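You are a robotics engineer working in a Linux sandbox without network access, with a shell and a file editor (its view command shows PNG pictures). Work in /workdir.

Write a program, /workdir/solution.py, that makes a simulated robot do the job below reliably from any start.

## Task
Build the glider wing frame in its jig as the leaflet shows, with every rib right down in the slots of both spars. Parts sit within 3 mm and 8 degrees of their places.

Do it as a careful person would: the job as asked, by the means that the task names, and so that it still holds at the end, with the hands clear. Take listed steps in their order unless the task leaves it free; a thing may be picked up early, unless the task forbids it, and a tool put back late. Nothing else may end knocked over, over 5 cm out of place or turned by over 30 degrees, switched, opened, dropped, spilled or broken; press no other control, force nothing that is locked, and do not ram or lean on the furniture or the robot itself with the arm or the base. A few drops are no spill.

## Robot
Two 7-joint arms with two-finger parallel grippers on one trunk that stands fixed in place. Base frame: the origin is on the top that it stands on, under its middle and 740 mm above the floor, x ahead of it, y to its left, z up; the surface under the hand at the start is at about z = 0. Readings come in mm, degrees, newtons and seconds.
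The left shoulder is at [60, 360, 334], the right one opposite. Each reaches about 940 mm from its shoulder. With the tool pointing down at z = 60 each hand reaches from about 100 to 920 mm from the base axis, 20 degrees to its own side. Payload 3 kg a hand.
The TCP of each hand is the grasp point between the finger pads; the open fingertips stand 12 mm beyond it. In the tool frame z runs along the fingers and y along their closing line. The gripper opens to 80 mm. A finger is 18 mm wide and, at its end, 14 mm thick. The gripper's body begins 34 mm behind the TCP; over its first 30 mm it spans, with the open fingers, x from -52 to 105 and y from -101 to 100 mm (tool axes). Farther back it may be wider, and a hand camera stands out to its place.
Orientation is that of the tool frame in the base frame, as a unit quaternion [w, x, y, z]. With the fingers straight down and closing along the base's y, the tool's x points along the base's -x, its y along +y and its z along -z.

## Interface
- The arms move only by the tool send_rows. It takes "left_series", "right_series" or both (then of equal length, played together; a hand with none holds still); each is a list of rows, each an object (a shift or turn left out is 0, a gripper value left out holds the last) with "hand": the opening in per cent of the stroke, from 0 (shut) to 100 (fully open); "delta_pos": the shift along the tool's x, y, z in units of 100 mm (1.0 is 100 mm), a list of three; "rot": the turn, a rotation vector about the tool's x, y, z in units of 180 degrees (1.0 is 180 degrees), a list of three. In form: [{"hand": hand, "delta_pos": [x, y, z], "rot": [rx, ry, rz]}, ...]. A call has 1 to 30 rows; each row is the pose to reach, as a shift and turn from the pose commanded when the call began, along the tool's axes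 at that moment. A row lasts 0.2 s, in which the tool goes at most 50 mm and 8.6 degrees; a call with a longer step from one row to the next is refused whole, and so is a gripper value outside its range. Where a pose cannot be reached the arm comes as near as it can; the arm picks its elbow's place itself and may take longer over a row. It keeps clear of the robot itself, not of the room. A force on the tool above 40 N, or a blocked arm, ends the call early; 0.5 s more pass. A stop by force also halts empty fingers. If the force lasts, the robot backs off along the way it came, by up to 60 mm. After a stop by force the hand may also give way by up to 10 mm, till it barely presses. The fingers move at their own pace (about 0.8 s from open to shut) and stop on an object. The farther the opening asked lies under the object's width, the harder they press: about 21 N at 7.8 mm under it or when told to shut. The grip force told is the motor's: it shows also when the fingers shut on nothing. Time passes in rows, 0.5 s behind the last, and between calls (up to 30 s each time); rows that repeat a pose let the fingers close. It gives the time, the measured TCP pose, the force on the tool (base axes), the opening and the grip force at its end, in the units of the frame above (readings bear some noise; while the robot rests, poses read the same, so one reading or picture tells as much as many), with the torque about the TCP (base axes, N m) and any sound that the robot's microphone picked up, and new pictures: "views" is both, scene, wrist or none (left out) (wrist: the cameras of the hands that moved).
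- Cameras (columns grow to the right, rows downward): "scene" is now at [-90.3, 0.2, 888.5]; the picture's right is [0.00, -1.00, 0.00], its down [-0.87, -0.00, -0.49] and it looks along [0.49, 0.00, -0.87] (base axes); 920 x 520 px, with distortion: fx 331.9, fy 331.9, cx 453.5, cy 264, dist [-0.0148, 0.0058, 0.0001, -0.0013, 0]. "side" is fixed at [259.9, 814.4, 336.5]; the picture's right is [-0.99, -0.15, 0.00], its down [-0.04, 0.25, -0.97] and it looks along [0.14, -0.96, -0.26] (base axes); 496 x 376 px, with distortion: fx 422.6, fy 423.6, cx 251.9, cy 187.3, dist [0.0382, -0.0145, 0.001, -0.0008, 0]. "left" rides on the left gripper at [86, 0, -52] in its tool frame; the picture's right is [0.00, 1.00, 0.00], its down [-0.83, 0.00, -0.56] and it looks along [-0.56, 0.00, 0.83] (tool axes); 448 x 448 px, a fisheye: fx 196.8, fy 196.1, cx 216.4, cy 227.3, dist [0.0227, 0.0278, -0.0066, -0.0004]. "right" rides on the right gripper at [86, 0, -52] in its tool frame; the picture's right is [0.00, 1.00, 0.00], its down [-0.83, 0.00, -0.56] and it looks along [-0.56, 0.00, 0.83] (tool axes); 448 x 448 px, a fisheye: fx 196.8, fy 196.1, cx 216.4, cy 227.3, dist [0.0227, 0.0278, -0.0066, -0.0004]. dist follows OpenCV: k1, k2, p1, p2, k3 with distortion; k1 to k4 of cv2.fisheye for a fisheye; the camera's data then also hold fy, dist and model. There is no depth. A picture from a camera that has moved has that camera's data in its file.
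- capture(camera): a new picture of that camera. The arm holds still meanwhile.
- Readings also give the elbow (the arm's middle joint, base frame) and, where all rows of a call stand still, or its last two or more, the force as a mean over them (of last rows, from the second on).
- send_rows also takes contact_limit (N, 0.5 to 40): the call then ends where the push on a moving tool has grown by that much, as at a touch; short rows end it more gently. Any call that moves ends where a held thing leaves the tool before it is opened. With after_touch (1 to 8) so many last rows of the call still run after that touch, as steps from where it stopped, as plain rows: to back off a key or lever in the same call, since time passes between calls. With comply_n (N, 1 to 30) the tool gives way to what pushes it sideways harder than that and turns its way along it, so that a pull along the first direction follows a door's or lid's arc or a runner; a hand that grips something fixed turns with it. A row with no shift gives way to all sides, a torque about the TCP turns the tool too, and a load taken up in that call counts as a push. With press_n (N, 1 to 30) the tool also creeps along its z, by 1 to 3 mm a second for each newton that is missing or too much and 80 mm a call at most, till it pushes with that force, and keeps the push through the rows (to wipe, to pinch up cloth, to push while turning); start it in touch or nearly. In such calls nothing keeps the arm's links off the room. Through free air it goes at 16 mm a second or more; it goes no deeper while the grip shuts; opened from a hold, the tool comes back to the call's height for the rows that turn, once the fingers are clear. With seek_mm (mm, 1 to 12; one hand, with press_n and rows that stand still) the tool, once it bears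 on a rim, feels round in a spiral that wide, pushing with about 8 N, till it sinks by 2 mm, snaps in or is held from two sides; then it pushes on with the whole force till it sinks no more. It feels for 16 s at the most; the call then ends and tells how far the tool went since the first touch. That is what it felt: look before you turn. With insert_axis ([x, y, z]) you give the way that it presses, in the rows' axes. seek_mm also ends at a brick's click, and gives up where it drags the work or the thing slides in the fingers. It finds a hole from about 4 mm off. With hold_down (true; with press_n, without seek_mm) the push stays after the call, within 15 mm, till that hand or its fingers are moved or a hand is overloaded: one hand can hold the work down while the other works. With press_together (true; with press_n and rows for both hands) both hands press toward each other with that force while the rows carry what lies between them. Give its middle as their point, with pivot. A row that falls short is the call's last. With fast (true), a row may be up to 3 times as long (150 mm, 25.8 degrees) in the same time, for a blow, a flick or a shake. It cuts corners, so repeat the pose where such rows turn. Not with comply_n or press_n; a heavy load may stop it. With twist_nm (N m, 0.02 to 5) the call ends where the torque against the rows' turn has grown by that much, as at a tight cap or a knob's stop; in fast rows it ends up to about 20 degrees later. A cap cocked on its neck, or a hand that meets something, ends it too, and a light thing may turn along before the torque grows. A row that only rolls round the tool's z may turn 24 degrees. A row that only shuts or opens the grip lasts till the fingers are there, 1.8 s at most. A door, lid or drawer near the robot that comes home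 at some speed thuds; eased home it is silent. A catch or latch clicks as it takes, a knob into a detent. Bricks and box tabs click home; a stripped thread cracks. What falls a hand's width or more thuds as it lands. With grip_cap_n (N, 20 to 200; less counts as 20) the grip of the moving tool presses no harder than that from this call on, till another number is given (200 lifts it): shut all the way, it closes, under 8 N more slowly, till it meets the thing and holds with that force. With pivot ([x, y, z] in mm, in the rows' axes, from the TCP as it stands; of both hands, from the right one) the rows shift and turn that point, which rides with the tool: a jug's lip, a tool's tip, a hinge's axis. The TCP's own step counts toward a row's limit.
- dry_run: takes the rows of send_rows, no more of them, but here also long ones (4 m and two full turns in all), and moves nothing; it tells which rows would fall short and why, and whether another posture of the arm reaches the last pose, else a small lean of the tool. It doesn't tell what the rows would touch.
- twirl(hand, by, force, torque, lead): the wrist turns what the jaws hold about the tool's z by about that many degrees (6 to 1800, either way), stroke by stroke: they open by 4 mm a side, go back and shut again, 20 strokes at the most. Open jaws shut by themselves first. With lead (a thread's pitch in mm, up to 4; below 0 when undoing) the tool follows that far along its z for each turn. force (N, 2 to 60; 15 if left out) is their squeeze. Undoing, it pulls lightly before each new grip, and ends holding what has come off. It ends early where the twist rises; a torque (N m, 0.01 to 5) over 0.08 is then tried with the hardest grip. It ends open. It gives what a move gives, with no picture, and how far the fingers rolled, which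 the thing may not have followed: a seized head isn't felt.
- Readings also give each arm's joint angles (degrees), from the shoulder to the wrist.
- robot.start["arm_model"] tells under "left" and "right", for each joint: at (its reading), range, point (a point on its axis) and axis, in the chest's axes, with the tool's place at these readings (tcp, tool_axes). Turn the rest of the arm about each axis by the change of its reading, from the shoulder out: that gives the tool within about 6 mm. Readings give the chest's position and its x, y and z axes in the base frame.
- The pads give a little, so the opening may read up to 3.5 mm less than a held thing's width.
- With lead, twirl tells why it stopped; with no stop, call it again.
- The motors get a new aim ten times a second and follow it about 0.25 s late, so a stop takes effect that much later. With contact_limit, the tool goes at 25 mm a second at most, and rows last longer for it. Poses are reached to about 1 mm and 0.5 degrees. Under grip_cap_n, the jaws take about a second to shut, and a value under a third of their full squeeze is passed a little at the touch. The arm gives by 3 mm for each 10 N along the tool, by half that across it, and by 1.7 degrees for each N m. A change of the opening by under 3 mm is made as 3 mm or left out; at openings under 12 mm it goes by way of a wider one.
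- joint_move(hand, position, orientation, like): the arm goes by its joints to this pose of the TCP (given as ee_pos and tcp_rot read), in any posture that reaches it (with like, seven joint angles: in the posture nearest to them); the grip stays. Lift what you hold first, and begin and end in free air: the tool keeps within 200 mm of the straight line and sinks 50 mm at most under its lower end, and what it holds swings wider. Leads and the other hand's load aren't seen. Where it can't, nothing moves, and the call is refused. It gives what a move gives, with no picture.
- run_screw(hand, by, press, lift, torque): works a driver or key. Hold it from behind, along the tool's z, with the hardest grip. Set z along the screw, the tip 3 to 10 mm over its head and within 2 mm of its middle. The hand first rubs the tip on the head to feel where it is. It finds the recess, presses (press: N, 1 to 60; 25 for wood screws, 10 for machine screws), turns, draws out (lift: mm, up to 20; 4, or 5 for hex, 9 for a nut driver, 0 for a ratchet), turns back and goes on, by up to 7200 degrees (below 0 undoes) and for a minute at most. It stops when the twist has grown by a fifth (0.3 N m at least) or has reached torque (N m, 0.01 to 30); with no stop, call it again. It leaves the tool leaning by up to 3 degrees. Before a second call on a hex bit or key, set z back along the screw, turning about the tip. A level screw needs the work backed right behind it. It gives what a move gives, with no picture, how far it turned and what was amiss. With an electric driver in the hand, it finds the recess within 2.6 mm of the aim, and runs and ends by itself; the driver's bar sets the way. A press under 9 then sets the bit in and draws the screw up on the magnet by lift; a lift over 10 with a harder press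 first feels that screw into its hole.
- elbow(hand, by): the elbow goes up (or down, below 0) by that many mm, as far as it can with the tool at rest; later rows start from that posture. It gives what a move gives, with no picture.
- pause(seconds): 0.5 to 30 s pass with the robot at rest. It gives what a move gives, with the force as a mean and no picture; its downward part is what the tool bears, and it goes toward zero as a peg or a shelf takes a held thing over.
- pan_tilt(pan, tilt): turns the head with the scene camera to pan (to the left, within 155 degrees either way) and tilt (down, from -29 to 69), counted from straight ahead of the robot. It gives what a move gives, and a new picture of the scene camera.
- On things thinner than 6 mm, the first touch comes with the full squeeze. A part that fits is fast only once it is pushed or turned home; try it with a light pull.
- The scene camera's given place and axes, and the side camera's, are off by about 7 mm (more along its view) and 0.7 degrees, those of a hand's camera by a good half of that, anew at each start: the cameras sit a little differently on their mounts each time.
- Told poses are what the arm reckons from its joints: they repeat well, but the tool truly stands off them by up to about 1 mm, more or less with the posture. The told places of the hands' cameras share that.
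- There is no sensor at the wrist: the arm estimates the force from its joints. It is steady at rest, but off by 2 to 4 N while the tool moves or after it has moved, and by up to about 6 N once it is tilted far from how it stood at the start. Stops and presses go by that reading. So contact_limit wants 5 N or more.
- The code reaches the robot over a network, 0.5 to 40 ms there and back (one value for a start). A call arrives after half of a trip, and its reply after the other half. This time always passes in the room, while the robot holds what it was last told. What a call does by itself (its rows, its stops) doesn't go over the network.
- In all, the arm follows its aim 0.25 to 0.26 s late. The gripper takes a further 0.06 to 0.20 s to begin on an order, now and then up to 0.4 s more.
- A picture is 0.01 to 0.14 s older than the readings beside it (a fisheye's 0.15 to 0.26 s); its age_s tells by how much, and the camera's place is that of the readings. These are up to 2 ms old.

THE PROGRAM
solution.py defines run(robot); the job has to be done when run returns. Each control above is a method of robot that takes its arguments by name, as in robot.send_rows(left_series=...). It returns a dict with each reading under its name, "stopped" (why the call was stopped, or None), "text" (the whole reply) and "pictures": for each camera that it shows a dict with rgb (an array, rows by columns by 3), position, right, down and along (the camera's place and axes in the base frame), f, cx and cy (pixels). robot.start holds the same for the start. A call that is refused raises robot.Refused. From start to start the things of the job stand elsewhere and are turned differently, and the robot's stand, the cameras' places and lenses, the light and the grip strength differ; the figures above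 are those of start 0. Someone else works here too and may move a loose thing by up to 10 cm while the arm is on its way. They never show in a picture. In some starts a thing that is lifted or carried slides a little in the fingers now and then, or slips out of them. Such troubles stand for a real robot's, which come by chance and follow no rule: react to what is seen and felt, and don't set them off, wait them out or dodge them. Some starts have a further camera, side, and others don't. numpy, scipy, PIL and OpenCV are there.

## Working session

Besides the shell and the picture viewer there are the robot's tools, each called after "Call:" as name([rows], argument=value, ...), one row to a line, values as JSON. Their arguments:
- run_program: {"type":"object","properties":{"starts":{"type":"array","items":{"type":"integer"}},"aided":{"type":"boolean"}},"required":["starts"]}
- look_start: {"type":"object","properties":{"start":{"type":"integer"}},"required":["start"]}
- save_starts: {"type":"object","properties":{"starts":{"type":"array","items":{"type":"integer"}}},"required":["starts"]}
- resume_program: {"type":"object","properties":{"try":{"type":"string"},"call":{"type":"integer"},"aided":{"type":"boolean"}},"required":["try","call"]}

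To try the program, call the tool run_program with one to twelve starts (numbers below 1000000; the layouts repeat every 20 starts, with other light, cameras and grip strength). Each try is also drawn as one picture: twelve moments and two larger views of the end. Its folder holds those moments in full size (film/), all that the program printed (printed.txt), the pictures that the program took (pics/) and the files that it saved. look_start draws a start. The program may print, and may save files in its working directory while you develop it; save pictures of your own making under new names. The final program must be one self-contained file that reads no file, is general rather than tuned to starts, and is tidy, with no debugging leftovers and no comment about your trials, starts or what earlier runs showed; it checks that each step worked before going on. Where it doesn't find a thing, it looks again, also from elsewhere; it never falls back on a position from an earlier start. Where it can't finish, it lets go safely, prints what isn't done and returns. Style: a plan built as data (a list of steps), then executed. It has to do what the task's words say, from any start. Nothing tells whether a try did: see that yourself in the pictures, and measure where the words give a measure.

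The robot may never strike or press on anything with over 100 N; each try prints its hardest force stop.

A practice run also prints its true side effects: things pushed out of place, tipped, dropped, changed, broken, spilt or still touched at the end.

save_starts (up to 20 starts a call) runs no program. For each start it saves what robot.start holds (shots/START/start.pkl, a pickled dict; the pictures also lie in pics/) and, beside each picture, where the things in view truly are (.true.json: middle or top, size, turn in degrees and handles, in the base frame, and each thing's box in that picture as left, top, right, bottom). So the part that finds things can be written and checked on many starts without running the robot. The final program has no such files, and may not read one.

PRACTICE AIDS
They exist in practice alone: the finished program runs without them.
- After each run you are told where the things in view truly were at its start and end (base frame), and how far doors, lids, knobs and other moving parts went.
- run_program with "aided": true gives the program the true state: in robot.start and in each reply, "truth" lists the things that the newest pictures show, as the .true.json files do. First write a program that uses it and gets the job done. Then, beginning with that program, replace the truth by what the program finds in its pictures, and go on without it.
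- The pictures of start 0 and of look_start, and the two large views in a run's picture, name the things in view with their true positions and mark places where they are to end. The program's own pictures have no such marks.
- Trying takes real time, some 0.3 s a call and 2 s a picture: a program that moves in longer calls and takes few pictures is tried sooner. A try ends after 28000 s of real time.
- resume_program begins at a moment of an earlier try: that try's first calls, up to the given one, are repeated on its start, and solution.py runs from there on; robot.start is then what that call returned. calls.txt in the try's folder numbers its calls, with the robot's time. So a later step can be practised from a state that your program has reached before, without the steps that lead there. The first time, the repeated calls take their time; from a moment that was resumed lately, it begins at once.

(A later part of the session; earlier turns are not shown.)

```bash
cd /workdir; show(){ grep -B4 -A3 "## call $2 " runs/053_start$1/log.txt | grep -v refine | cut -c1-240; awk -v n=$2 '$1>=n-4 && $1<=n+2' runs/053_start$1/trace.txt | cut -c1-220; echo; }; show 37 244; show 37 339; show 25 81; show 43 150; awk '$1>=698 && $1<=716' runs/053_start34/trace.txt | cut -c1-220; grep -A22 "STEP servo" runs/053_start34/log.txt | grep -v refine | cut -c1-200 | head -40
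```

```text
 328.2   home [256.5 -26.1  39.5][0.3 8.1 0.2] gap 5.6 call 215
 335.7     press 256,-26 -> 4.3 | 18.8/1 16.8/4 14.4/4 11.6/6 8.6/6 4.3/5 4.4/1 | xy [-0.01 -0.1 ]
 344.6    !! moved main spar [255.0, -55.0, 19.0] -90.0 -> [256.0, -55.0, 19.0] -90.0 6
 352.4     press 319,-20 -> 3.2 | 12.1/-0 9.3/-2 6.9/-0 5.9/7 3.8/4 3.4/10 3.3/12 3.2/13 5.2/-3 | xy [0.21 0.32]
 362.2    ## call 244 stopped in row 4 (right hand): the force on the tool passed its limit at 50 N (the readings are from after the stop); the commanded pose is now the measured one []
 362.9     press 252,-20 -> 0.5 | 6.4/0 5.0/4 2.5/6 2.3/13 0.5/1 1.9/-2 | xy [ 0.31 -0.21]
 374.4     press 319,-20 -> 0.3 | 3.0/1 0.7/2 0.4/7 0.3/16 0.3/20 2.3/-2 | xy [0.01 0.92]
 376.3 STEP right white rib into both spars call 256 cpu 47
240 right 357.1 [251.6, -21.1, 59.3] [-0.087, 0.002, 0.996, 0.0] elbow [142.7, -238.0, 624.9] [50.7, 12.4, 9.1, 153.2, 19.4, 20.7, 41.3] [1.4, 2.2, 0.9] 0.0
241 right 358.4 [251.5, -21.1, 57.9] [-0.087, 0.002, 0.996, 0.0] elbow [144.0, -236.0, 624.1] [50.7, 12.7, 9.1, 153.1, 19.4, 20.4, 41.3] [1.1, 2.8, 4.2] 0.0
242 right 359.7 [251.3, -20.6, 55.4] [-0.086, 0.003, 0.996, 0.0] elbow [146.1, -234.0, 623.0] [50.9, 13.2, 9.1, 153.0, 19.3, 20.0, 41.5] [1.4, 0.0, 6.5] 0.0
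243 right 361.0 [252.4, -20.6, 55.2] [-0.085, 0.002, 0.996, 0.001] elbow [146.1, -234.0, 623.0] [50.8, 13.3, 9.0, 153.0, 19.3, 19.7, 41.4] [-0.2, 0.4, 13.3] 0.0
244 right 362.2 [252.1, -20.9, 53.4] [-0.085, 0.003, 0.996, 0.0] elbow [147.1, -233.1, 622.0] [51.0, 13.6, 8.9, 152.9, 19.1, 19.6, 41.6] [1.5, 0.7, 1.5] 0.0
245 right 362.9 [252.0, -21.0, 54.8] [-0.085, 0.002, 0.996, 0.0] elbow [146.1, -233.9, 623.3] [50.9, 13.3, 9.0, 153.1, 19.2, 19.8, 41.6] [1.0, 0.6, -1.3] 0.0
246 right 363.8 [251.7, -20.7, 72.3] [-0.084, 0.003, 0.996, 0.0] elbow [134.9, -248.3, 630.9] [51.0, 9.8, 8.7, 153.7, 18.4, 22.5, 42.6] [0.8, 1.3, -2.6] 0.0

 443.8    !! moved main spar [255.0, -55.0, 19.0] -90.0 -> [256.0, -55.0, 19.0] -90.0 8
 446.2     press 319,-140 -> 2.7 | 11.8/1 8.9/3 7.0/1 6.0/5 3.3/6 2.7/7 4.3/-1 | xy [ 1.7  -0.49]
 457.5     press 252,-140 -> 3.3 | 6.2/1 4.1/2 3.7/10 3.6/14 3.3/21 5.0/-1 | xy [ 0.3  -0.43]
 469.1     press 319,-140 -> 2.2 | 3.4/2 2.4/7 2.3/14 2.2/19 2.2/20 3.7/1 | xy [0.6  0.01]
 479.9    ## call 339 stopped in row 2 (left hand): the force on the tool passed its limit at 54 N (the readings are from after the stop); the commanded pose is now the measured one []
 480.6     press 252,-140 -> 0.2 | 4.1/2 3.8/7 3.6/12 3.2/19 3.0/26 0.2/0 1.3/-3 | xy [-0.8   0.87]
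 495.4     press 319,-140 -> 0.3 | 2.1/-1 0.8/2 0.5/8 0.4/16 0.3/23 0.3/28 0.3/32 1.6/-3 | xy [-0.2   0.01]
 497.2 STEP left white rib into both spars call 353 cpu 52
335 left 475.2 [252.7, -140.7, 55.9] [-0.087, 0.0, 0.996, 0.0] elbow [206.9, 186.0, 568.1] [40.8, 30.6, 25.1, 126.2, -7.0, 30.4, 69.4] [-0.5, -0.8, 10.2] 0.0
336 left 476.5 [252.8, -140.9, 55.7] [-0.086, 0.0, 0.996, -0.001] elbow [206.9, 186.0, 568.1] [40.9, 30.6, 25.0, 126.2, -7.1, 30.2, 69.5] [-1.4, 0.8, 15.4] 0.0
337 left 477.8 [252.8, -140.5, 55.3] [-0.085, 0.0, 0.996, -0.003] elbow [206.9, 186.0, 568.1] [41.0, 30.5, 24.9, 126.4, -7.2, 29.9, 69.6] [-1.4, 0.7, 22.0] 0.0
338 left 479.1 [252.8, -140.5, 55.1] [-0.084, 0.001, 0.996, -0.003] elbow [206.9, 186.0, 568.1] [41.0, 30.5, 24.8, 126.5, -7.2, 29.5, 69.6] [-2.7, 0.6, 28.6] 0.0
339 left 479.9 [251.6, -139.4, 52.3] [-0.085, 0.001, 0.996, -0.004] elbow [208.0, 186.0, 568.1] [41.0, 30.7, 24.8, 126.8, -7.3, 29.1, 69.6] [-0.3, -1.4, 3.0] 0.0
340 left 480.6 [252.1, -139.2, 53.4] [-0.085, 0.001, 0.996, -0.003] elbow [207.1, 186.2, 568.0] [41.0, 30.6, 24.9, 126.8, -7.1, 29.3, 69.5] [0.1, -1.3, -0.4] 0.0
341 left 481.5 [253.2, -140.5, 72.3] [-0.088, -0.001, 0.996, 0.001] elbow [201.1, 194.0, 576.8] [40.0, 28.3, 26.1, 126.5, -5.7, 32.3, 68.8] [-0.2, -0.4, 0.1] 0.0

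 111.6     grasp ('[513.1 -55.1  28.5][ 23.   -0.1 -90.4]', 27)
 118.9   took main spar gap 4.3 slip [-0.33  0.   -0.12  0.    0.19  0.  ] call 72
 123.7   home [254.5 -55.6  28.5][ -0.   -0.5 -89.9] gap 4.3 call 75
 130.0    ## call 81 stopped in row 2 (left hand): the force on the tool passed its limit at 40 N (the readings are from after the stop); the commanded pose is now the measured one []
 130.7     press 255,-56 -> 0.3 | 10.7/0 8.1/-1 4.8/-0 2.0/0 0.3/0 0.3/-0 | xy [-0.31 -0.33]
 139.9   check main spar off -0.4
77 left 126.2 [254.4, -56.0, 39.2] [-0.001, 0.708, 0.706, -0.003] elbow [252.1, 247.1, 573.0] [16.6, 30.8, 40.2, 139.7, -51.4, 24.5, 11.1] [0.1, 1.2, 1.5] 4.3
78 left 127.1 [254.7, -55.9, 36.6] [-0.001, 0.708, 0.706, -0.003] elbow [253.1, 246.0, 572.1] [17.0, 31.2, 39.6, 139.4, -51.9, 24.3, 11.5] [-1.1, 1.7, 0.3] 4.3
79 left 128.0 [254.6, -55.8, 33.3] [-0.001, 0.708, 0.706, -0.003] elbow [254.1, 244.2, 569.0] [17.6, 31.6, 39.0, 139.2, -52.5, 24.1, 11.9] [-1.0, 2.3, 0.9] 4.3
80 left 129.0 [254.9, -55.7, 30.5] [-0.001, 0.708, 0.706, -0.003] elbow [256.2, 242.0, 568.0] [18.1, 32.1, 38.4, 139.0, -53.1, 23.8, 12.3] [0.0, 1.7, 1.2] 4.3
81 left 130.0 [254.2, -55.9, 28.8] [0.0, 0.708, 0.707, -0.003] elbow [255.9, 241.0, 567.0] [18.4, 32.3, 38.0, 138.9, -53.5, 23.7, 12.7] [0.3, 1.7, 1.4] 4.3
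82 left 130.7 [254.3, -55.9, 28.8] [-0.001, 0.708, 0.706, -0.003] elbow [255.9, 241.0, 567.0] [18.4, 32.3, 38.1, 138.9, -53.4, 23.7, 12.7] [0.1, 1.6, 1.1] 4.3
83 left 132.2 [254.4, -56.0, 28.9] [-0.001, 0.708, 0.706, -0.003] elbow [255.9, 241.0, 567.0] [18.3, 32.3, 38.1, 138.9, -53.4, 23.8, 12.6] [-0.5, 1.0, 1.9] 13.3

 190.0   home [255.5 -85.4  38.8][0.2 7.7 0.2] gap 5.9 call 124
 198.9     press 255,-85 -> 4.7 | 19.4/-1 17.4/4 16.0/6 13.8/8 10.5/8 8.0/8 4.7/8 4.6/1 | xy [0.54 0.33]
 210.2     press 319,-79 -> 3.0 | 12.3/-1 8.5/-1 5.7/-1 3.0/0 4.9/-1 | xy [-0.07 -0.38]
 219.6    ## call 150 stopped in row 1 (left hand): the force on the tool passed its limit at 40 N (the readings are from after the stop); the commanded pose is now the measured one []
 220.3     press 252,-80 -> 0.2 | 6.2/-0 3.7/2 1.5/4 1.3/13 0.2/0 2.1/-1 | xy [0.23 0.24]
 233.7     press 319,-79 -> 0.1 | 3.0/0 0.3/1 0.3/9 0.1/18 0.1/20 0.1/22 1.5/0 | xy [-0.57 -0.08]
 235.5 STEP left orange rib into both spars call 163 cpu 22
146 left 214.9 [252.5, -79.1, 59.7] [-0.087, -0.002, 0.996, -0.001] elbow [181.2, 208.0, 597.1] [43.1, 22.5, 20.2, 137.6, 3.1, 25.8, 59.6] [0.5, -1.8, -0.5] 0.0
147 left 216.2 [252.7, -79.4, 57.2] [-0.087, -0.002, 0.996, -0.002] elbow [182.2, 205.9, 595.0] [43.2, 22.8, 20.1, 137.5, 2.9, 25.5, 59.7] [0.1, -0.3, 1.6] 0.0
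148 left 217.6 [252.5, -79.9, 55.0] [-0.087, -0.002, 0.996, -0.002] elbow [183.1, 204.9, 594.0] [43.4, 23.2, 19.9, 137.4, 2.8, 25.1, 59.8] [-1.6, -0.6, 3.6] 0.0
149 left 218.9 [252.4, -80.0, 54.8] [-0.085, -0.002, 0.996, -0.003] elbow [183.1, 204.9, 594.0] [43.4, 23.2, 19.9, 137.5, 2.7, 24.8, 59.8] [-3.5, 0.5, 12.6] 0.0
150 left 219.6 [252.7, -79.4, 53.7] [-0.086, -0.002, 0.996, -0.003] elbow [184.1, 205.2, 593.0] [43.4, 23.4, 19.9, 137.6, 2.7, 24.7, 59.7] [-1.1, -2.1, 0.3] 0.0
151 left 220.3 [252.7, -79.1, 55.6] [-0.086, -0.002, 0.996, -0.003] elbow [183.0, 205.8, 593.9] [43.3, 23.1, 20.0, 137.6, 2.8, 24.9, 59.7] [-1.1, -2.5, -0.9] 0.0
152 left 221.2 [252.7, -79.8, 73.0] [-0.085, -0.002, 0.996, 0.002] elbow [173.9, 214.3, 603.0] [43.0, 20.4, 20.6, 137.7, 3.4, 27.8, 59.9] [-1.8, -2.6, -0.7] 0.0

698 right 1005.6 [627.5, -448.0, 126.9] [-0.001, -0.154, 0.988, 0.001] elbow [256.1, -359.9, 595.0] [6.0, 22.6, -14.7, 122.0, 9.5, 36.5, -33.0] [-1.1, 1.1, 0.6] 33.9
699 right 1006.7 [653.8, -448.1, 93.5] [0.0, -0.197, 0.98, 0.0] elbow [288.0, -362.0, 568.0] [3.9, 29.9, -12.3, 116.0, 10.6, 35.1, -38.3] [0.8, 0.6, 0.5] 33.9
700 right 1007.8 [653.8, -448.1, 93.6] [0.001, -0.197, 0.98, 0.0] elbow [288.0, -362.0, 568.0] [3.8, 29.8, -12.3, 116.1, 10.7, 35.0, -38.2] [0.8, 0.5, 0.7] 33.9
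701 right 1013.3 [611.3, -416.5, 62.9] [0.0, -0.511, 0.86, -0.001] elbow [279.0, -371.9, 575.7] [-1.6, 27.7, -3.9, 125.7, 3.6, 26.7, -69.8] [1.5, 0.2, 0.5] 67.9
702 right 1015.8 [611.3, -417.0, 17.5] [0.0, -0.511, 0.86, -0.001] elbow [304.8, -375.0, 548.9] [-2.4, 34.1, -3.0, 123.9, 4.0, 22.0, -70.1] [-0.1, -0.2, 2.0] 67.9
703 right 1017.9 [611.3, -417.0, 17.7] [0.0, -0.511, 0.86, -0.001] elbow [305.0, -375.0, 550.1] [-2.4, 34.1, -3.0, 123.9, 4.0, 22.1, -70.2] [-0.3, -0.2, 2.1] 51.4
704 right 1020.2 [611.1, -416.9, 33.5] [0.0, -0.511, 0.86, -0.002] elbow [296.0, -373.9, 559.0] [-2.3, 31.8, -3.2, 124.6, 3.7, 23.5, -69.9] [0.3, 1.3, -0.3] 45.5
705 right 1020.8 [611.3, -416.9, 34.6] [0.0, -0.511, 0.86, -0.002] elbow [296.0, -374.0, 560.0] [-2.3, 31.7, -3.2, 124.7, 3.7, 23.6, -69.9] [-0.1, 0.9, -0.7] 28.0
706 right 1022.9 [611.1, -416.8, 69.5] [0.0, -0.511, 0.86, -0.001] elbow [276.0, -372.9, 579.0] [-2.1, 26.8, -3.5, 125.8, 3.0, 27.4, -69.5] [0.8, 0.3, -0.3] 28.0
707 right 1024.7 [598.8, -446.7, 53.0] [0.001, -0.703, 0.711, -0.001] elbow [278.0, -401.1, 574.0] [-11.4, 28.1, 2.1, 127.2, -2.3, 24.5, -96.9] [0.3, 1.5, 0.7] 28.0
708 right 1026.3 [598.5, -446.5, 33.6] [-0.001, 0.707, -0.707, 0.001] elbow [289.1, -404.1, 563.0] [-11.5, 30.9, 2.1, 126.5, -2.7, 22.4, -97.2] [-0.6, 0.5, 4.0] 28.0
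709 right 1027.4 [599.2, -446.4, 33.4] [-0.001, 0.707, -0.707, 0.001] elbow [289.1, -404.1, 563.0] [-11.5, 31.0, 2.1, 126.4, -2.7, 22.5, -97.2] [-0.9, 1.0, 7.5] 28.0
710 right 1028.6 [599.4, -446.4, 33.4] [-0.002, 0.708, -0.706, 0.002] elbow [289.1, -404.1, 562.1] [-11.5, 31.0, 2.1, 126.4, -2.7, 22.4, -97.2] [1.6, 0.2, 7.2] 28.0
711 right 1029.7 [599.7, -446.3, 33.4] [-0.002, 0.708, -0.706, 0.003] elbow [289.1, -404.1, 562.1] [-11.5, 31.0, 2.1, 126.4, -2.8, 22.2, -97.2] [0.9, 1.4, 12.8] 27.6
712 right 1031.0 [599.9, -446.6, 33.7] [0.0, 0.707, -0.707, -0.001] elbow [289.1, -404.1, 562.1] [-11.6, 31.0, 2.2, 126.1, -2.8, 23.0, -97.2] [0.7, 0.4, 1.2] 22.4
713 right 1033.0 [599.8, -446.6, 33.6] [0.0, 0.707, -0.707, -0.001] elbow [289.1, -404.1, 562.1] [-11.6, 31.0, 2.2, 126.1, -2.8, 23.0, -97.2] [0.7, 0.4, 1.3] 38.1
714 right 1034.6 [599.8, -446.2, 79.0] [0.0, 0.707, -0.707, -0.001] elbow [263.2, -398.9, 587.1] [-12.2, 24.6, 2.9, 127.5, -2.5, 28.0, -97.4] [1.6, 1.3, 0.2] 38.1
715 right 1035.9 [599.8, -446.1, 79.8] [-0.001, 0.708, -0.706, 0.0] elbow [267.0, -370.0, 587.1] [0.8, 24.8, -9.2, 127.5, 8.4, 28.2, -105.0] [0.9, 1.4, 0.1] 38.1
716 right 1037.8 [567.5, -446.8, 148.8] [0.002, -0.464, 0.886, 0.0] elbow [204.0, -364.0, 627.2] [8.1, 11.9, -17.5, 134.6, 6.6, 34.0, -69.7] [1.9, -0.2, -0.4] 38.1
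 998.6 STEP servo saddle astride the rear spar call 695 cpu 92
1007.8     grasp None
1007.8     grasp None
1007.8     improvise [ 611. -416.    8.] ('right', '[ 611.1 -416.3   17.8][-0.   0.  61.5] open 68 w 52.0 held [ 0.  0. 18.][  0.  -0. -90.]')
1020.8    ## call 705 stopped in row 1 (right hand): the held thing left the tool; the commanded pose is now the measured one ['stopped in row 1 (right hand): the held thing left the tool; the command
1020.8 TROUBLE the right hand did not arrive (stopped in row 1 (right hand): the held thing left the tool; the commanded pose is now the measured one)
1022.9     grasp None
1022.9     grasp ('[ 598.2 -446.3   34. ][-0.  -0.  -0.2]', 34)
1031.0     press 599,-446 -> 15.5 | 15.5/4 15.5/3 15.5/9 15.8/-3 | xy [1.15 0.24]
1034.6   ASIDE [ 599.4 -446.    61.1][  -0.1   -0.2 -180. ] call 714
1041.6 STEP servo saddle astride the rear spar call 718 cpu 96
1058.3     make_out v [47, 48] [(0.73, [604.0, -448.0, 8.0], 1), (0.68, [604.0, -448.0, 8.0], 2), (0.49, [604.0, -445.0, 14.0], 4), (0.44, [603.0, -447.0, 12.0], 6), (0.39, [605.0, -436.0, 22.0], 90),
1080.8     make_out v [47, 48, 49, 50] [(0.72, [604.0, -448.0, 8.0], 1), (0.69, [604.0, -448.0, 8.0], 1), (0.48, [605.0, -443.0, 14.0], 4), (0.47, [603.0, -441.0, 14.0], 7), (0.41, [605.0, -436.0, 20.
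1080.8   LOCATE servo saddle near [ 598. -446.   18.] (array([ 604.3, -448. ,    7.7]), '[ 604.5 -448.    -0.8][  0.    1.4 179.7]', 'true', ([604.0, -448.0, 20.0], 0.0, 0)) call 734
1080.8     grasp ('[ 603.6 -448.    33.2][-0.  -1.4 -0.3]', 34)
1113.4     grasp ('[ 603.6 -448.2   33.2][ 0.  -1.4  0.2]', 34)
1121.6   took servo saddle gap 11.9 slip [ 0.06  0.    0.52  0.   -0.02  0.  ] call 742
1130.0   home [ 317.4 -106.6   41.5][-0.  -4.6 90. ] gap 11.9 call 746
```

```bash
cd /workdir && wc -l src/* && cat src/a_geometry.py src/b_vision.py
```

```text
  195 src/a_geometry.py
  330 src/b_vision.py
  208 src/c_kit.py
  160 src/d_arm.py
  680 src/e_bench.py
   50 src/f_plan.py
 1623 total
import copy
import itertools
from dataclasses import dataclass

import cv2
import numpy as np
from scipy.ndimage import gaussian_filter1d
from scipy.optimize import least_squares
from scipy.spatial import ConvexHull
from scipy.spatial.transform import Rotation
from scipy.stats import qmc

# ---------------------------------------------------------------- geometry (mm, degrees)

X, Y, Z = np.eye(3)


def turn(axis, degrees):
    return Rotation.from_rotvec(np.radians(degrees) * np.asarray(axis, float)).as_matrix()


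def unit(v):
    return v / (np.linalg.norm(v, axis=-1, keepdims=True) + 1e-12)


def dot(a, b):
    return np.einsum('...i,...i', a, b)


def ramp(value, low, high):
    return np.clip((value - low) / (high - low), 0, 1)


class Pose:
    """A rigid motion: first the turn R, then the shift p."""

    def __init__(self, p=(0, 0, 0), R=np.eye(3)):
        self.p, self.R = np.array(p, float), np.array(R, float)

    def __call__(self, points):
        return np.asarray(points, float) @ self.R.T + self.p

    def __mul__(self, other):
        return Pose(self(other.p), self.R @ other.R)

    def inv(self):
        return Pose(-self.R.T @ self.p, self.R.T)

    def shifted(self, by):
        return Pose(self.p + by, self.R)

    def nudged(self, step):
        """Moved along and about its own axes: three shifts, three turns."""
        return self * Pose(step[:3], Rotation.from_rotvec(np.radians(step[3:6])).as_matrix())

    def to(self, other):
        """The step for nudged() that leads to the other pose."""
        d = self.inv() * other
        return np.r_[d.p, np.degrees(Rotation.from_matrix(d.R).as_rotvec())]

    def off(self, other):
        """Distance and angle to the other pose."""
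        return np.linalg.norm(self.to(other).reshape(2, 3), axis=1)

    @property
    def yaw(self):
        return float(np.degrees(np.arctan2(self.R[1, 0], self.R[0, 0])))


class Prism:
    """An outline in its frame's x-z plane (counter-clockwise), drawn out along y from y0 to y1."""

    def __init__(self, outline, y0, y1, frame=Pose()):
        self.outline, self.frame = np.array(outline, float), frame
        self.low = np.insert(self.outline.min(0), 1, y0)
        self.high = np.insert(self.outline.max(0), 1, y1)
        self.hull = ConvexHull(self.outline).equations
        self.mask = np.zeros(np.ceil((self.high - self.low)[::-2] * 4 + 9).astype(int), np.uint8)
        cv2.fillPoly(self.mask, [np.round((self.outline - self.low[::2] + 1) * 64).astype(np.int32)], 1, shift=4)
        self.mask = cv2.erode(self.mask, np.ones((3, 3), np.uint8))

    def blocks(self, start, end):
        """Which of the sight lines from the points start to the point end pass through it."""
        way = np.where(np.abs(end - start) < 1e-6, 1e-6, end - start)
        a, b = (self.low + 0.2 - start) / way, (self.high - 0.2 - start) / way
        enter, leave = np.minimum(a, b).max(1).clip(0), np.maximum(a, b).min(1).clip(None, 1)
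        hit = enter < leave
        if hit.any():
            t = enter[hit, None] + (leave - enter)[hit, None] * np.linspace(0, 1, 24)
            inside = start[hit, None] + way[hit, None] * t[..., None]
            cell = np.round((inside - self.low + 1) * 4).astype(int)
            hit[hit] = self.mask[cell[..., 2], cell[..., 0]].any(1)
        return hit

    def edges(self, spacing):
        """Rows of a point on an edge, the edge's direction and the normals of its two faces; and a weight for each row.

        A long straight edge weighs no more than one of 16 points.
        """
        corners = np.insert(self.outline, 1, 0, axis=1)
        sides = np.roll(corners, -1, 0) - corners
        normals = np.cross(Y, unit(sides))
        y0, y1 = self.low[1], self.high[1]
        edges = []
        for corner, side, normal, before in zip(corners, sides, normals, np.roll(normals, 1, 0)):
            n = int(round(np.linalg.norm(side) / spacing))
            edges += [[(corner + (i + 0.5) / n * side + y * Y, unit(side), normal, s * Y) for i in range(n)] for y, s in ((y0, -1), (y1, 1))]
            n = max(int(12.5 / spacing), int(round((y1 - y0) / spacing)), 1)
            edges.append([(corner + y * Y, Y, normal, before) for y in np.linspace(y0, y1, n + 2)[1:-1]])
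        rows = np.array([row for edge in edges for row in edge]) @ self.frame.R.T
        rows[:, 0] += self.frame.p
        return rows, [min(1, 16 / len(edge)) for edge in edges for _ in edge]

    def skin(self, spacing):
        """Points spread evenly over the surface, and the normals there."""
        def spread(width, height):
            return qmc.Halton(2, scramble=False).random(int(width * height / spacing**2)) * (width, height)

        size, corners = self.high - self.low, np.insert(np.r_[self.outline, self.outline[:1]], 1, 0, axis=1)
        sides = np.diff(corners, axis=0)
        begins = np.r_[0, np.cumsum(np.linalg.norm(sides, axis=1))]
        rows = [((self.low[0] + x, y, self.low[2] + z), s * Y) for x, z in spread(*size[::2]) if self.mask[int(4 * z + 4.5), int(4 * x + 4.5)]
                for y, s in ((self.low[1], -1), (self.high[1], 1))]
        for way, y in spread(begins[-1], size[1]):
            n = np.searchsorted(begins, way, side='right') - 1
            rows.append((corners[n] + (way - begins[n]) * unit(sides[n]) + (self.low[1] + y) * Y, np.cross(Y, unit(sides[n]))))
        points, normals = np.array(rows).transpose(1, 0, 2)
        return self.frame(points), normals @ self.frame.R.T


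def box(x0, x1, y0, y1, z0, z1, frame=Pose()):
    return Prism([(x0, z0), (x1, z0), (x1, z1), (x0, z1)], y0, y1, frame)


class Shape:
    """A body made of prisms, with points along its edges."""

    def __init__(self, *prisms, spacing=2.5):
        self.prisms = prisms
        rows, self.weight = map(np.concatenate, zip(*[prism.edges(spacing) for prism in prisms]))
        self.points, self.along, self.face_a, self.face_b = rows.transpose(1, 0, 2)

    def lengthwise(self):
        """The shape for a view along it: edges that run with the view, close to its middle, do not count."""
        return self.weighted((np.abs(self.along[:, 1]) > 0.9) | (np.abs(self.points[:, 1]) > 10))

    def crosswise(self):
        """The shape with more weight on its slots and ends, which tell which way round it lies."""
        return self.weighted(1 + 2 * (np.abs(self.along[:, 0]) < 0.5))

    def weighted(self, factors):
        shape = copy.copy(self)
        shape.weight = self.weight * factors
        return shape


def joined(bodies):
    """One shape made of the bodies, a list of (shape, pose)."""
    return Shape(*[Prism(p.outline, p.low[1], p.high[1], pose * p.frame) for shape, pose in bodies for p in shape.prisms])


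def hidden(points, eye, bodies):
    """Which points are hidden from the eye by the bodies."""
    out = np.zeros(len(points), bool)
    for shape, pose in bodies:
        for prism in shape.prisms:
            back = (pose * prism.frame).inv()
            out |= prism.blocks(back(points), back(eye))
    return out


def clearance(points, bodies):
    """About the least distance from the points to the hulls of the bodies' prisms; below 0 where they overlap."""
    least = np.inf
    for shape, pose in bodies:
        for prism in shape.prisms:
            local = (pose * prism.frame).inv()(points)
            beyond = np.maximum(prism.low - local, local - prism.high)
            to_box = np.linalg.norm(beyond.clip(0), axis=1) + beyond.max(1).clip(None, 0)
            if to_box.min() < least:
                least = min(least, np.maximum(to_box, (local[:, ::2] @ prism.hull[:, :2].T + prism.hull[:, 2]).max(1)).min())
    return least


def between(start, end, pace, turn_pace):
    """Evenly spaced poses from start (left out) to end, at most pace and turn_pace apart."""
    step = start.to(end)
    count = int(np.ceil(max(*(start.off(end) / (pace, turn_pace)), 1)))
    return [start.nudged(step * (n + 1) / count) for n in range(count)]


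def path(start, goals, pace, turn_pace):
    return [pose for a, b in zip((start, *goals), goals) for pose in between(a, b, pace, turn_pace)]


# ---------------------------------------------------------------- vision


@dataclass(frozen=True)
class Paint:
    """A colour: its tint under white light, and its brightness against the surroundings."""
    tint: tuple
    leeway: float
    darkest: float = 0.0
    brightest: float = 99.0

    @property
    def needs_light(self):
        """Whether it is told by being brighter than the table, which holds only on faces that look up."""
        return self.darkest > 1


class View:
    """A picture in linear light, with its lens and the camera's pose (axes: right, down, along)."""

    def __init__(self, picture):
        self.pose = Pose(picture['position'], np.c_[picture['right'], picture['down'], picture['along']])
        self.focal = np.array([picture['f'], picture.get('fy', picture['f'])])
        self.centre = np.array([picture['cx'], picture['cy']])
        self.dist = np.asarray(picture['dist'], float)
        self.fisheye = picture.get('model') == 'fisheye'
        self.rgb = np.asarray(picture['rgb'], np.uint8)
        self.light = cv2.GaussianBlur((self.rgb.astype(np.float32) / 255) ** 2.2, (0, 0), 0.7) + 5e-4
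        self.covers = []

    def project(self, points):
        x, y, z = np.moveaxis(self.pose.inv()(points), -1, 0)
        k = self.dist
        if self.fisheye:
            r = np.hypot(x, y) + 1e-9
            t = np.minimum(np.arctan2(r, z), 1.6)
            s = t * (1 + t**2 * (k[0] + t**2 * (k[1] + t**2 * (k[2] + t**2 * k[3])))) / r
            u, v = x * s, y * s
        else:
            x, y = (np.clip(c / np.maximum(z, 1.0), -2, 2) for c in (x, y))
            r2 = x * x + y * y
            s = 1 + r2 * (k[0] + r2 * (k[1] + r2 * k[4]))
            u = x * s + 2 * k[2] * x * y + k[3] * (r2 + 2 * x * x)
            v = y * s + k[2] * (r2 + 2 * y * y) + 2 * k[3] * x * y
        return np.stack([u, v], -1) * self.focal + self.centre

    def inside(self, pixels):
        height, width = self.rgb.shape[:2]
        ok = (pixels > 3).all(-1) & (pixels < (width - 4, height - 4)).all(-1)
        return ok & (np.linalg.norm(pixels - self.centre, axis=-1) < (1.1 if self.fisheye else 2) * self.focal[0])

    def shows(self, points, bodies):
        """Which points are in the picture and hidden neither by the hand nor by the bodies."""
        ok = self.inside(self.project(points))
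        ok[ok] = ~hidden(points[ok], self.pose.p, self.covers + bodies)
        return ok

    def read(self, pixels, image):
        """The image's values at these pixels, in the pixels' shape."""
        flat = pixels.reshape(-1, 2).astype(np.float32)
        grid = np.resize(flat, (len(flat) // 1024 + 1, 1024, 2))
        values = cv2.remap(image, grid, None, cv2.INTER_LINEAR, borderMode=cv2.BORDER_REPLICATE)
        return values.reshape(grid.shape[0] * 1024, -1)[:len(flat)].reshape(pixels.shape[:-1] + image.shape[2:])

    def likeness(self, paint):
        """An image, 0 to 1, of how much each pixel looks like the paint."""
        level = self.light.mean(2)
        tint = self.light / level[..., None]
        greyish = (np.ptp(tint, axis=2) < 0.8) & (tint[..., 1] < 1.1) & (level > 0.01) & (level < 0.8)
        tint = tint / np.median(tint[greyish], axis=0)
        tint = tint / tint.mean(2, keepdims=True) - 1
        wanted = np.array(paint.tint) - 1
        strength = np.clip(tint @ wanted / (wanted @ wanted + 1e-6), 0.65, 1.5)
        miss = np.linalg.norm(tint - strength[..., None] * wanted, axis=2)
        window = 2 * int(70 * self.focal[0] / max(self.pose.p[2] * 1.2, 100)) + 1
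        ground = np.where(greyish, level, np.median(level[greyish])) if paint.needs_light and self.fisheye else level.clip(0, 1)
        around = cv2.medianBlur((255 * ground ** (1 / 2.2)).astype(np.uint8), window)
        contrast = level / ((around / 255) ** 2.2 + 1e-3)
        lit = ramp(contrast, 0.7 * paint.darkest, paint.darkest + 1e-3) * ramp(-contrast, -1.8 * paint.brightest, -paint.brightest)
        return (lit * np.exp(-((miss / paint.leeway) ** 2))).astype(np.float32)

    def uncovered(self, bodies):
        """An image that is 0 where the hand or the bodies are, and 1 elsewhere."""
        height, width = self.rgb.shape[:2]
        pixels = np.stack(np.meshgrid(np.arange(1.0, width + 1, 3), np.arange(1.0, height + 1, 3)), -1)
        lens = cv2.fisheye if self.fisheye else cv2
        rays = lens.undistortPoints(((pixels - self.centre) / self.focal).reshape(-1, 1, 2), np.eye(3), self.dist)[:, 0]
        far = self.pose(2000 * unit(np.c_[rays, np.ones(len(rays))]))
        free = ~hidden(far, self.pose.p, self.covers + bodies).reshape(pixels.shape[:2])
        return cv2.erode(free.repeat(3, 0).repeat(3, 1)[:height, :width].astype(np.uint8), np.ones((3, 3), np.uint8))

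    def evidence(self, paint, bodies):
        """An image of three layers, all 0 on the bodies: for or against the paint, and twice the direction of edges as cosine and sine."""
        light = 116 * self.light / (cv2.GaussianBlur(self.light.mean(2), (0, 0), 4)[..., None] + 0.004) ** 0.55
        down, right = np.gradient(light, axis=(0, 1))
        double = ((right + 1j * down) ** 2).sum(2)
        double *= ramp(np.abs(double) ** 0.5, 1.5, 5) / (np.abs(double) + 1e-6)
        shown = self.uncovered(bodies) * self.inside(np.indices(double.shape[::-1]).T)
        return (np.dstack([self.likeness(paint) - 0.35, double.real, double.imag]) * shown[..., None]).astype(np.float32)


def sweep(views, paint, probes, others, centre, span, cell, yaws, lifts=(0,)):
    """Slides a pattern of probes (x, y, z, weight) over the table, within span of the centre.

    Returns the peaks, best first, as (score, pose).
    """
    images = [view.likeness(paint) * view.uncovered(others) for view in views]
    n, margin = int(span / cell), int(np.hypot(*probes[:, :2].T).max() / cell) + 2
    ticks = cell * np.arange(-n - margin, n + margin + 1)
    ground = np.stack(np.meshgrid(centre[0] + ticks, centre[1] + ticks, [0.0], indexing='ij'), -1)[:, :, 0]
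    layers = {}

    def layer(z):
        if z not in layers:
            pixels = [view.project(ground + z * Z) for view in views]
            inside = [view.inside(p) for view, p in zip(views, pixels)]
            total = sum(view.read(p, image) * ok for view, p, image, ok in zip(views, pixels, images, inside))
            layers[z] = (total / np.maximum(sum(inside), 1)).astype(np.float32)
        return layers[z]

    poses = list(itertools.product(lifts, yaws))
    best, which = np.full((2 * n + 1,) * 2, -9, np.float32), np.zeros((2 * n + 1,) * 2, int)
    for number, (lift, yaw) in enumerate(poses):
        score = np.zeros_like(best)
        cells = np.round(probes[:, :3] @ turn(Z, yaw).T[:, :2] / cell).astype(int) + margin
        for (i, j), (z, weight) in zip(cells, probes[:, 2:]):
            score = cv2.scaleAdd(layer(cell * round((z + lift) / cell))[i:i + 2 * n + 1, j:j + 2 * n + 1], weight, score)
        which[score > best] = number
        best = np.maximum(best, score)
    peaks = np.argwhere((best == cv2.dilate(best, np.ones((9, 9), np.uint8))) & (best > 0.1))
    found = []
    for i, j in sorted(peaks, key=lambda ij: -best[tuple(ij)])[:60]:
        lift, yaw = poses[which[i, j]]
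        found.append((float(best[i, j]), Pose(ground[i + margin, j + margin] + lift * Z, turn(Z, yaw))))
    return found


def settle(kind, pose, views, maps, spread, rounds):
    """Draws poses of a part about this one, round by round nearer to those in which it covers its paint and lies on edges.

    maps: what View.evidence() gives for each view. spread: how far each of the six steps, about the part's middle, may be off.
    Returns the merit and the pose.
    """
    draw, mean, scatter = np.random.default_rng(0), np.zeros(6), np.diag(np.square(spread))
    centred, shape, some = pose * Pose(kind.middle), kind.shape.crosswise(), slice(None, None, len(kind.shape.points) // 150 | 1)
    for _ in range(rounds):
        steps = draw.multivariate_normal(mean, scatter, 150)
        turns = (centred.R @ Rotation.from_rotvec(np.radians(steps[:, 3:])).as_matrix()).transpose(0, 2, 1)
        skin, edge = ((points - kind.middle) @ turns + centred(steps[:, None, :3]) for points in (kind.skin[0], shape.points[some]))
        facing, along, face_a, face_b = (vectors @ turns for vectors in (kind.skin[1], shape.along[some], shape.face_a[some], shape.face_b[some]))
        merit = 0.05 * edge[..., 2].min(1).clip(None, 0)
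        telling = ramp(facing[..., 2], 0.2, 0.6) if kind.paint.needs_light else 1
        for view, evidence in zip(views, maps):
            painted = telling * dot(facing, unit(view.pose.p - skin)).clip(0) * view.read(view.project(skin), evidence)[..., 0]
            a, b = (dot(face, unit(view.pose.p - edge)) > 0 for face in (face_a, face_b))
            pixels = view.project(edge)
            u, v = np.moveaxis(unit(view.project(edge + along) - pixels), -1, 0)
            _, cos, sin = np.moveaxis(view.read(pixels, evidence), -1, 0)
            weight = shape.weight[some] * ((a != b) + 0.3 * (a & b))
            merit += (3 * painted.mean(1) + (weight * ((v * v - u * u) * cos - 2 * u * v * sin)).sum(1) / weight.sum(1)) / len(views)
        best = np.argsort(-merit)[:20]
        mean, scatter = steps[best].mean(0), 0.7 * np.cov(steps[best].T) + 0.3 * scatter
    return merit[best].mean(), centred.nudged(mean) * Pose(-kind.middle)


def image_normals(view, points, along):
    pixels = view.project(points)
    tangent = unit(view.project(points + 0.2 * along) - pixels)
    return pixels, np.stack([-tangent[..., 1], tangent[..., 0]], -1)


def summit(values, steps, best):
    """Where each row of values peaks, to a fraction of a step, given the index best of its top."""
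    left, top, right = (values[np.arange(len(best)), best + i] for i in (-1, 0, 1))
    return steps[best] + 0.5 * (steps[1] - steps[0]) * ((left - right) / (left - 2 * top + right - 1e-9)).clip(-1, 1), top


def profiles(view, pixels, normals, steps):
    """The light along each normal, scaled so that its differences count about as grey levels do."""
    light = view.read(pixels[:, None] + normals[:, None] * steps[:, None], view.light)
    return 116 * light / (light.mean((1, 2), keepdims=True) + 0.004) ** 0.55


def edge_profiles(view, pixels, normals, reach):
    """Offsets (px) along the normals, the change of colour at each, and where that change peaks."""
    steps = np.arange(-reach - 1.0, reach + 1.01, 0.5)
    light = profiles(view, pixels, normals, steps)
    slope = np.linalg.norm(light[:, 2:] - light[:, :-2], axis=2)
    peaks = np.pad((slope[:, 1:-1] >= slope[:, :-2]) & (slope[:, 1:-1] >= slope[:, 2:]), ((0, 0), (1, 1)))
    return steps[1:-1], slope, peaks


def find_edges(view, pixels, normals, reach):
    """Offset (px) and strength of the best colour edge along each normal."""
    steps, slope, peaks = edge_profiles(view, pixels, normals, reach)
    merit = peaks * np.sqrt(slope) * np.exp(-0.5 * (steps / reach) ** 2)
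    offset, strength = summit(slope, steps, merit.argmax(1).clip(1))
    return offset, strength * peaks.any(1)


def find_lines(view, pixels, normals, reach):
    """Offset (px) and strength of the clearest thin line along each normal."""
    steps = np.arange(-reach - 4.0, reach + 4.01, 0.5)
    beside = normals[:, ::-1] * (1, -1)
    light = gaussian_filter1d(np.mean([profiles(view, pixels + s * beside, normals, steps) for s in (-1, 0, 1)], 0), 2, axis=1)
    mid = light[:, 7:-7]
    ridge = np.sqrt(((mid - light[:, :-14]) * (mid - light[:, 14:])).sum(2).clip(0))
    return summit(ridge, steps[7:-7], ridge[:, 1:-1].argmax(1) + 1)


def seen_edges(shape, pose, view, others):
    """The shape's edge points that the view shows.

    Returns their pixels, their outward normals, how far each of the six steps moves them along these,
    which of them lie on the silhouette, and their weights.
    """
    sight = unit(pose.inv()(view.pose.p) - shape.points)
    a, b = (sight * shape.face_a).sum(1), (sight * shape.face_b).sum(1)
    rim = (a > 0) != (b > 0)
    crease = (np.minimum(a, b) > 0.2) & ((shape.face_a * shape.face_b).sum(1) < 0.6)
    index = np.flatnonzero((rim | crease) & (np.abs((sight * shape.along).sum(1)) < 0.97))
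    index = index[view.shows(pose(shape.points[index] + 0.4 * sight[index]), [(shape, pose)] + others)]
    points = shape.points[index]
    pixels, normals = image_normals(view, pose(points), shape.along[index] @ pose.R.T)
    outward = view.project(pose(points + 0.1 * (shape.face_a + shape.face_b)[index])) - pixels
    normals[(normals * outward).sum(1) < 0] *= -1
    slope = [((view.project(pose.nudged(0.01 * e)(points)) - pixels) * normals).sum(1) / 0.01 for e in np.eye(6)]
    return pixels, normals, np.stack(slope, 1), rim[index], shape.weight[index]


def align(shape, paint, pose, views, others, spans, blur=1.0, doubt=0.01):
    """Tries a grid of steps, up to spans either way, for the shape that lies best on edges and round the paint.

    doubt is what a step to the end of a span costs.
    """
    count = min(41, int(3e4 ** (1 / np.count_nonzero(spans)))) | 1
    steps = np.array(list(itertools.product(*[np.linspace(-span, span, count if span else 1) for span in spans])), np.float32)
    score = -doubt * ((steps / np.maximum(spans, 1e-3)) ** 2).sum(1)
    for view in views:
        pixels, normals, slope, rim, worth = seen_edges(shape, pose, view, others)
        offsets, change, peaks = edge_profiles(view, pixels, normals, 40)
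        painted = view.read(pixels[:, None] + normals[:, None] * offsets[:, None], view.likeness(paint))
        enclosed = rim[:, None] * (np.roll(painted, 4, 1) - np.roll(painted, -4, 1))
        merit = gaussian_filter1d(5 * blur * peaks * ramp(change, 2, 8) + 0.5 * enclosed, 2 * blur, axis=1)
        for row, moves in zip(merit * worth[:, None], slope):
            score += np.interp(steps @ moves, offsets, row) / max(worth.sum(), 50)
    return pose.nudged(steps[score.argmax()])


def refine(shape, pose, views, others, freedom, reaches=(3, 2, 2, 1.5, 1.5)):
    """Fits the shape's edges to the views. freedom: how far each of the six steps may be off.

    Returns the pose and the share of its edges that the views bear out.
    """
    first, freedom = pose, np.maximum(np.asarray(freedom, float), 1e-3)
    for reach in reaches:
        found = []
        for view in views:
            pixels, normals, slope, _, worth = seen_edges(shape, pose, view, others)
            found.append((slope, worth, *find_edges(view, pixels, normals, reach)))
        slope, worth, offset, strength = map(np.concatenate, zip(*found))
        step, drift = np.zeros(6), first.to(pose)
        for _ in range(4):
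            miss = offset - slope @ step
            weight = worth * ramp(strength, 2, 10) / (1 + (miss / (0.25 * reach)) ** 2) ** 2
            step = np.linalg.solve((slope.T * weight) @ slope + np.diag(freedom**-2), (slope.T * weight) @ offset - drift / freedom**2)
        pose = pose.nudged(step)
    return pose, worth[(np.abs(miss) < 0.8) & (strength > 3)].sum() / max(worth.sum(), 20 * len(views))


def make_out(kind, views, guesses, masks, others):
    """Looks for a part, however it lies, within two hands' widths of the first of the guesses.

    Returns poses that it may have, the likeliest first, each with how well it fits.
    """
    maps = [view.evidence(kind.paint, masks) for view in views]
    coarse, fine = ([cv2.GaussianBlur(image, (0, 0), blur) for image in maps] for blur in (2.5, 1))
    peaks = []
    for probes, lifts, count in ((kind.bar, range(4, 50, 8), 4), (kind.pattern - (*kind.middle, 0), range(12, 45, 8), 6)):
        for _, peak in sweep(views, kind.paint, probes, masks, guesses[0](kind.middle), 150, 2, range(0, 180, 2), lifts)[:12]:
            if len(peaks) < count and all(np.linalg.norm(other.inv()(peak.p) * (0.3, 1, 0)) > 10 for other in peaks):
                peaks.append(peak)
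    poses = guesses + [peak * Pose(-R @ kind.middle, R) for peak in peaks for R in kind.tumbles]
    spread = np.array((8, 4, 4, 15, 500 / kind.length, 500 / kind.length))
    for images, scale, rounds, keep in ((coarse, 1, 2, 16), (coarse, 0.7, 4, 6)):
        fits = sorted((settle(kind, pose, views, images, scale * spread, rounds) for pose in poses), key=lambda fit: -fit[0])
        poses = []
        for _, pose in fits:
            if len(poses) < keep and not any(kind.alike(pose, other) for other in poses):
                poses.append(pose)
    fits = []
    for pose in poses:
        pose = align(kind.painted, kind.paint, pose, views, others + [(kind.shape, pose)], (20, 0, 0, 0, 0, 0))
        merit, pose = settle(kind, pose, views, fine, 0.3 * spread, 6)
        pose, share = refine(kind.shape.crosswise(), pose, views, others, np.r_[2, 2, 2, spread[3:] / 3])
        fits.append((pose, (share + merit) / 2))
    return sorted(fits, key=lambda fit: -fit[1])


def fit_lines(lines, pose, views, others, freedom, camera_freedom, reaches):
    """Fits printed lines (points, directions) to the views, and with them the camera's seat on its mount.

    The views' poses are corrected. Returns the pose and the share of the lines that was found.
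    """
    leeway = np.maximum(np.r_[freedom, camera_freedom], 1e-3)
    told = [view.pose for view in views]

    def settle(steps):
        for view, at in zip(views, told):
            view.pose = at.nudged(steps[6:])
        return pose.nudged(steps[:6])

    def misses(steps):
        at = settle(steps)
        return np.concatenate([((view.project(at(points)) - pixels) * normals).sum(1) * weight
                               for view, (points, pixels, normals, weight) in zip(views, found)] + [0.2 * steps / leeway])

    steps = np.zeros(12)
    for reach in reaches:
        at, found = settle(steps), []
        for view in views:
            points, along = (a[view.shows(at(lines[0]), others)] for a in lines)
            pixels, normals = image_normals(view, at(points), along @ at.R.T)
            offset, strength = find_lines(view, pixels, normals, reach)
            found.append((points, pixels + offset[:, None] * normals, normals, ramp(strength, 1, 4)))
        steps = least_squares(misses, steps, x_scale=leeway, loss='cauchy', f_scale=reach / 6, max_nfev=25).x
    matched = (np.abs(misses(steps)[:-12]) < 0.8) & (np.concatenate([f[3] for f in found]) > 0.5)
    return settle(steps), matched.sum() / max(len(matched), 50)
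```

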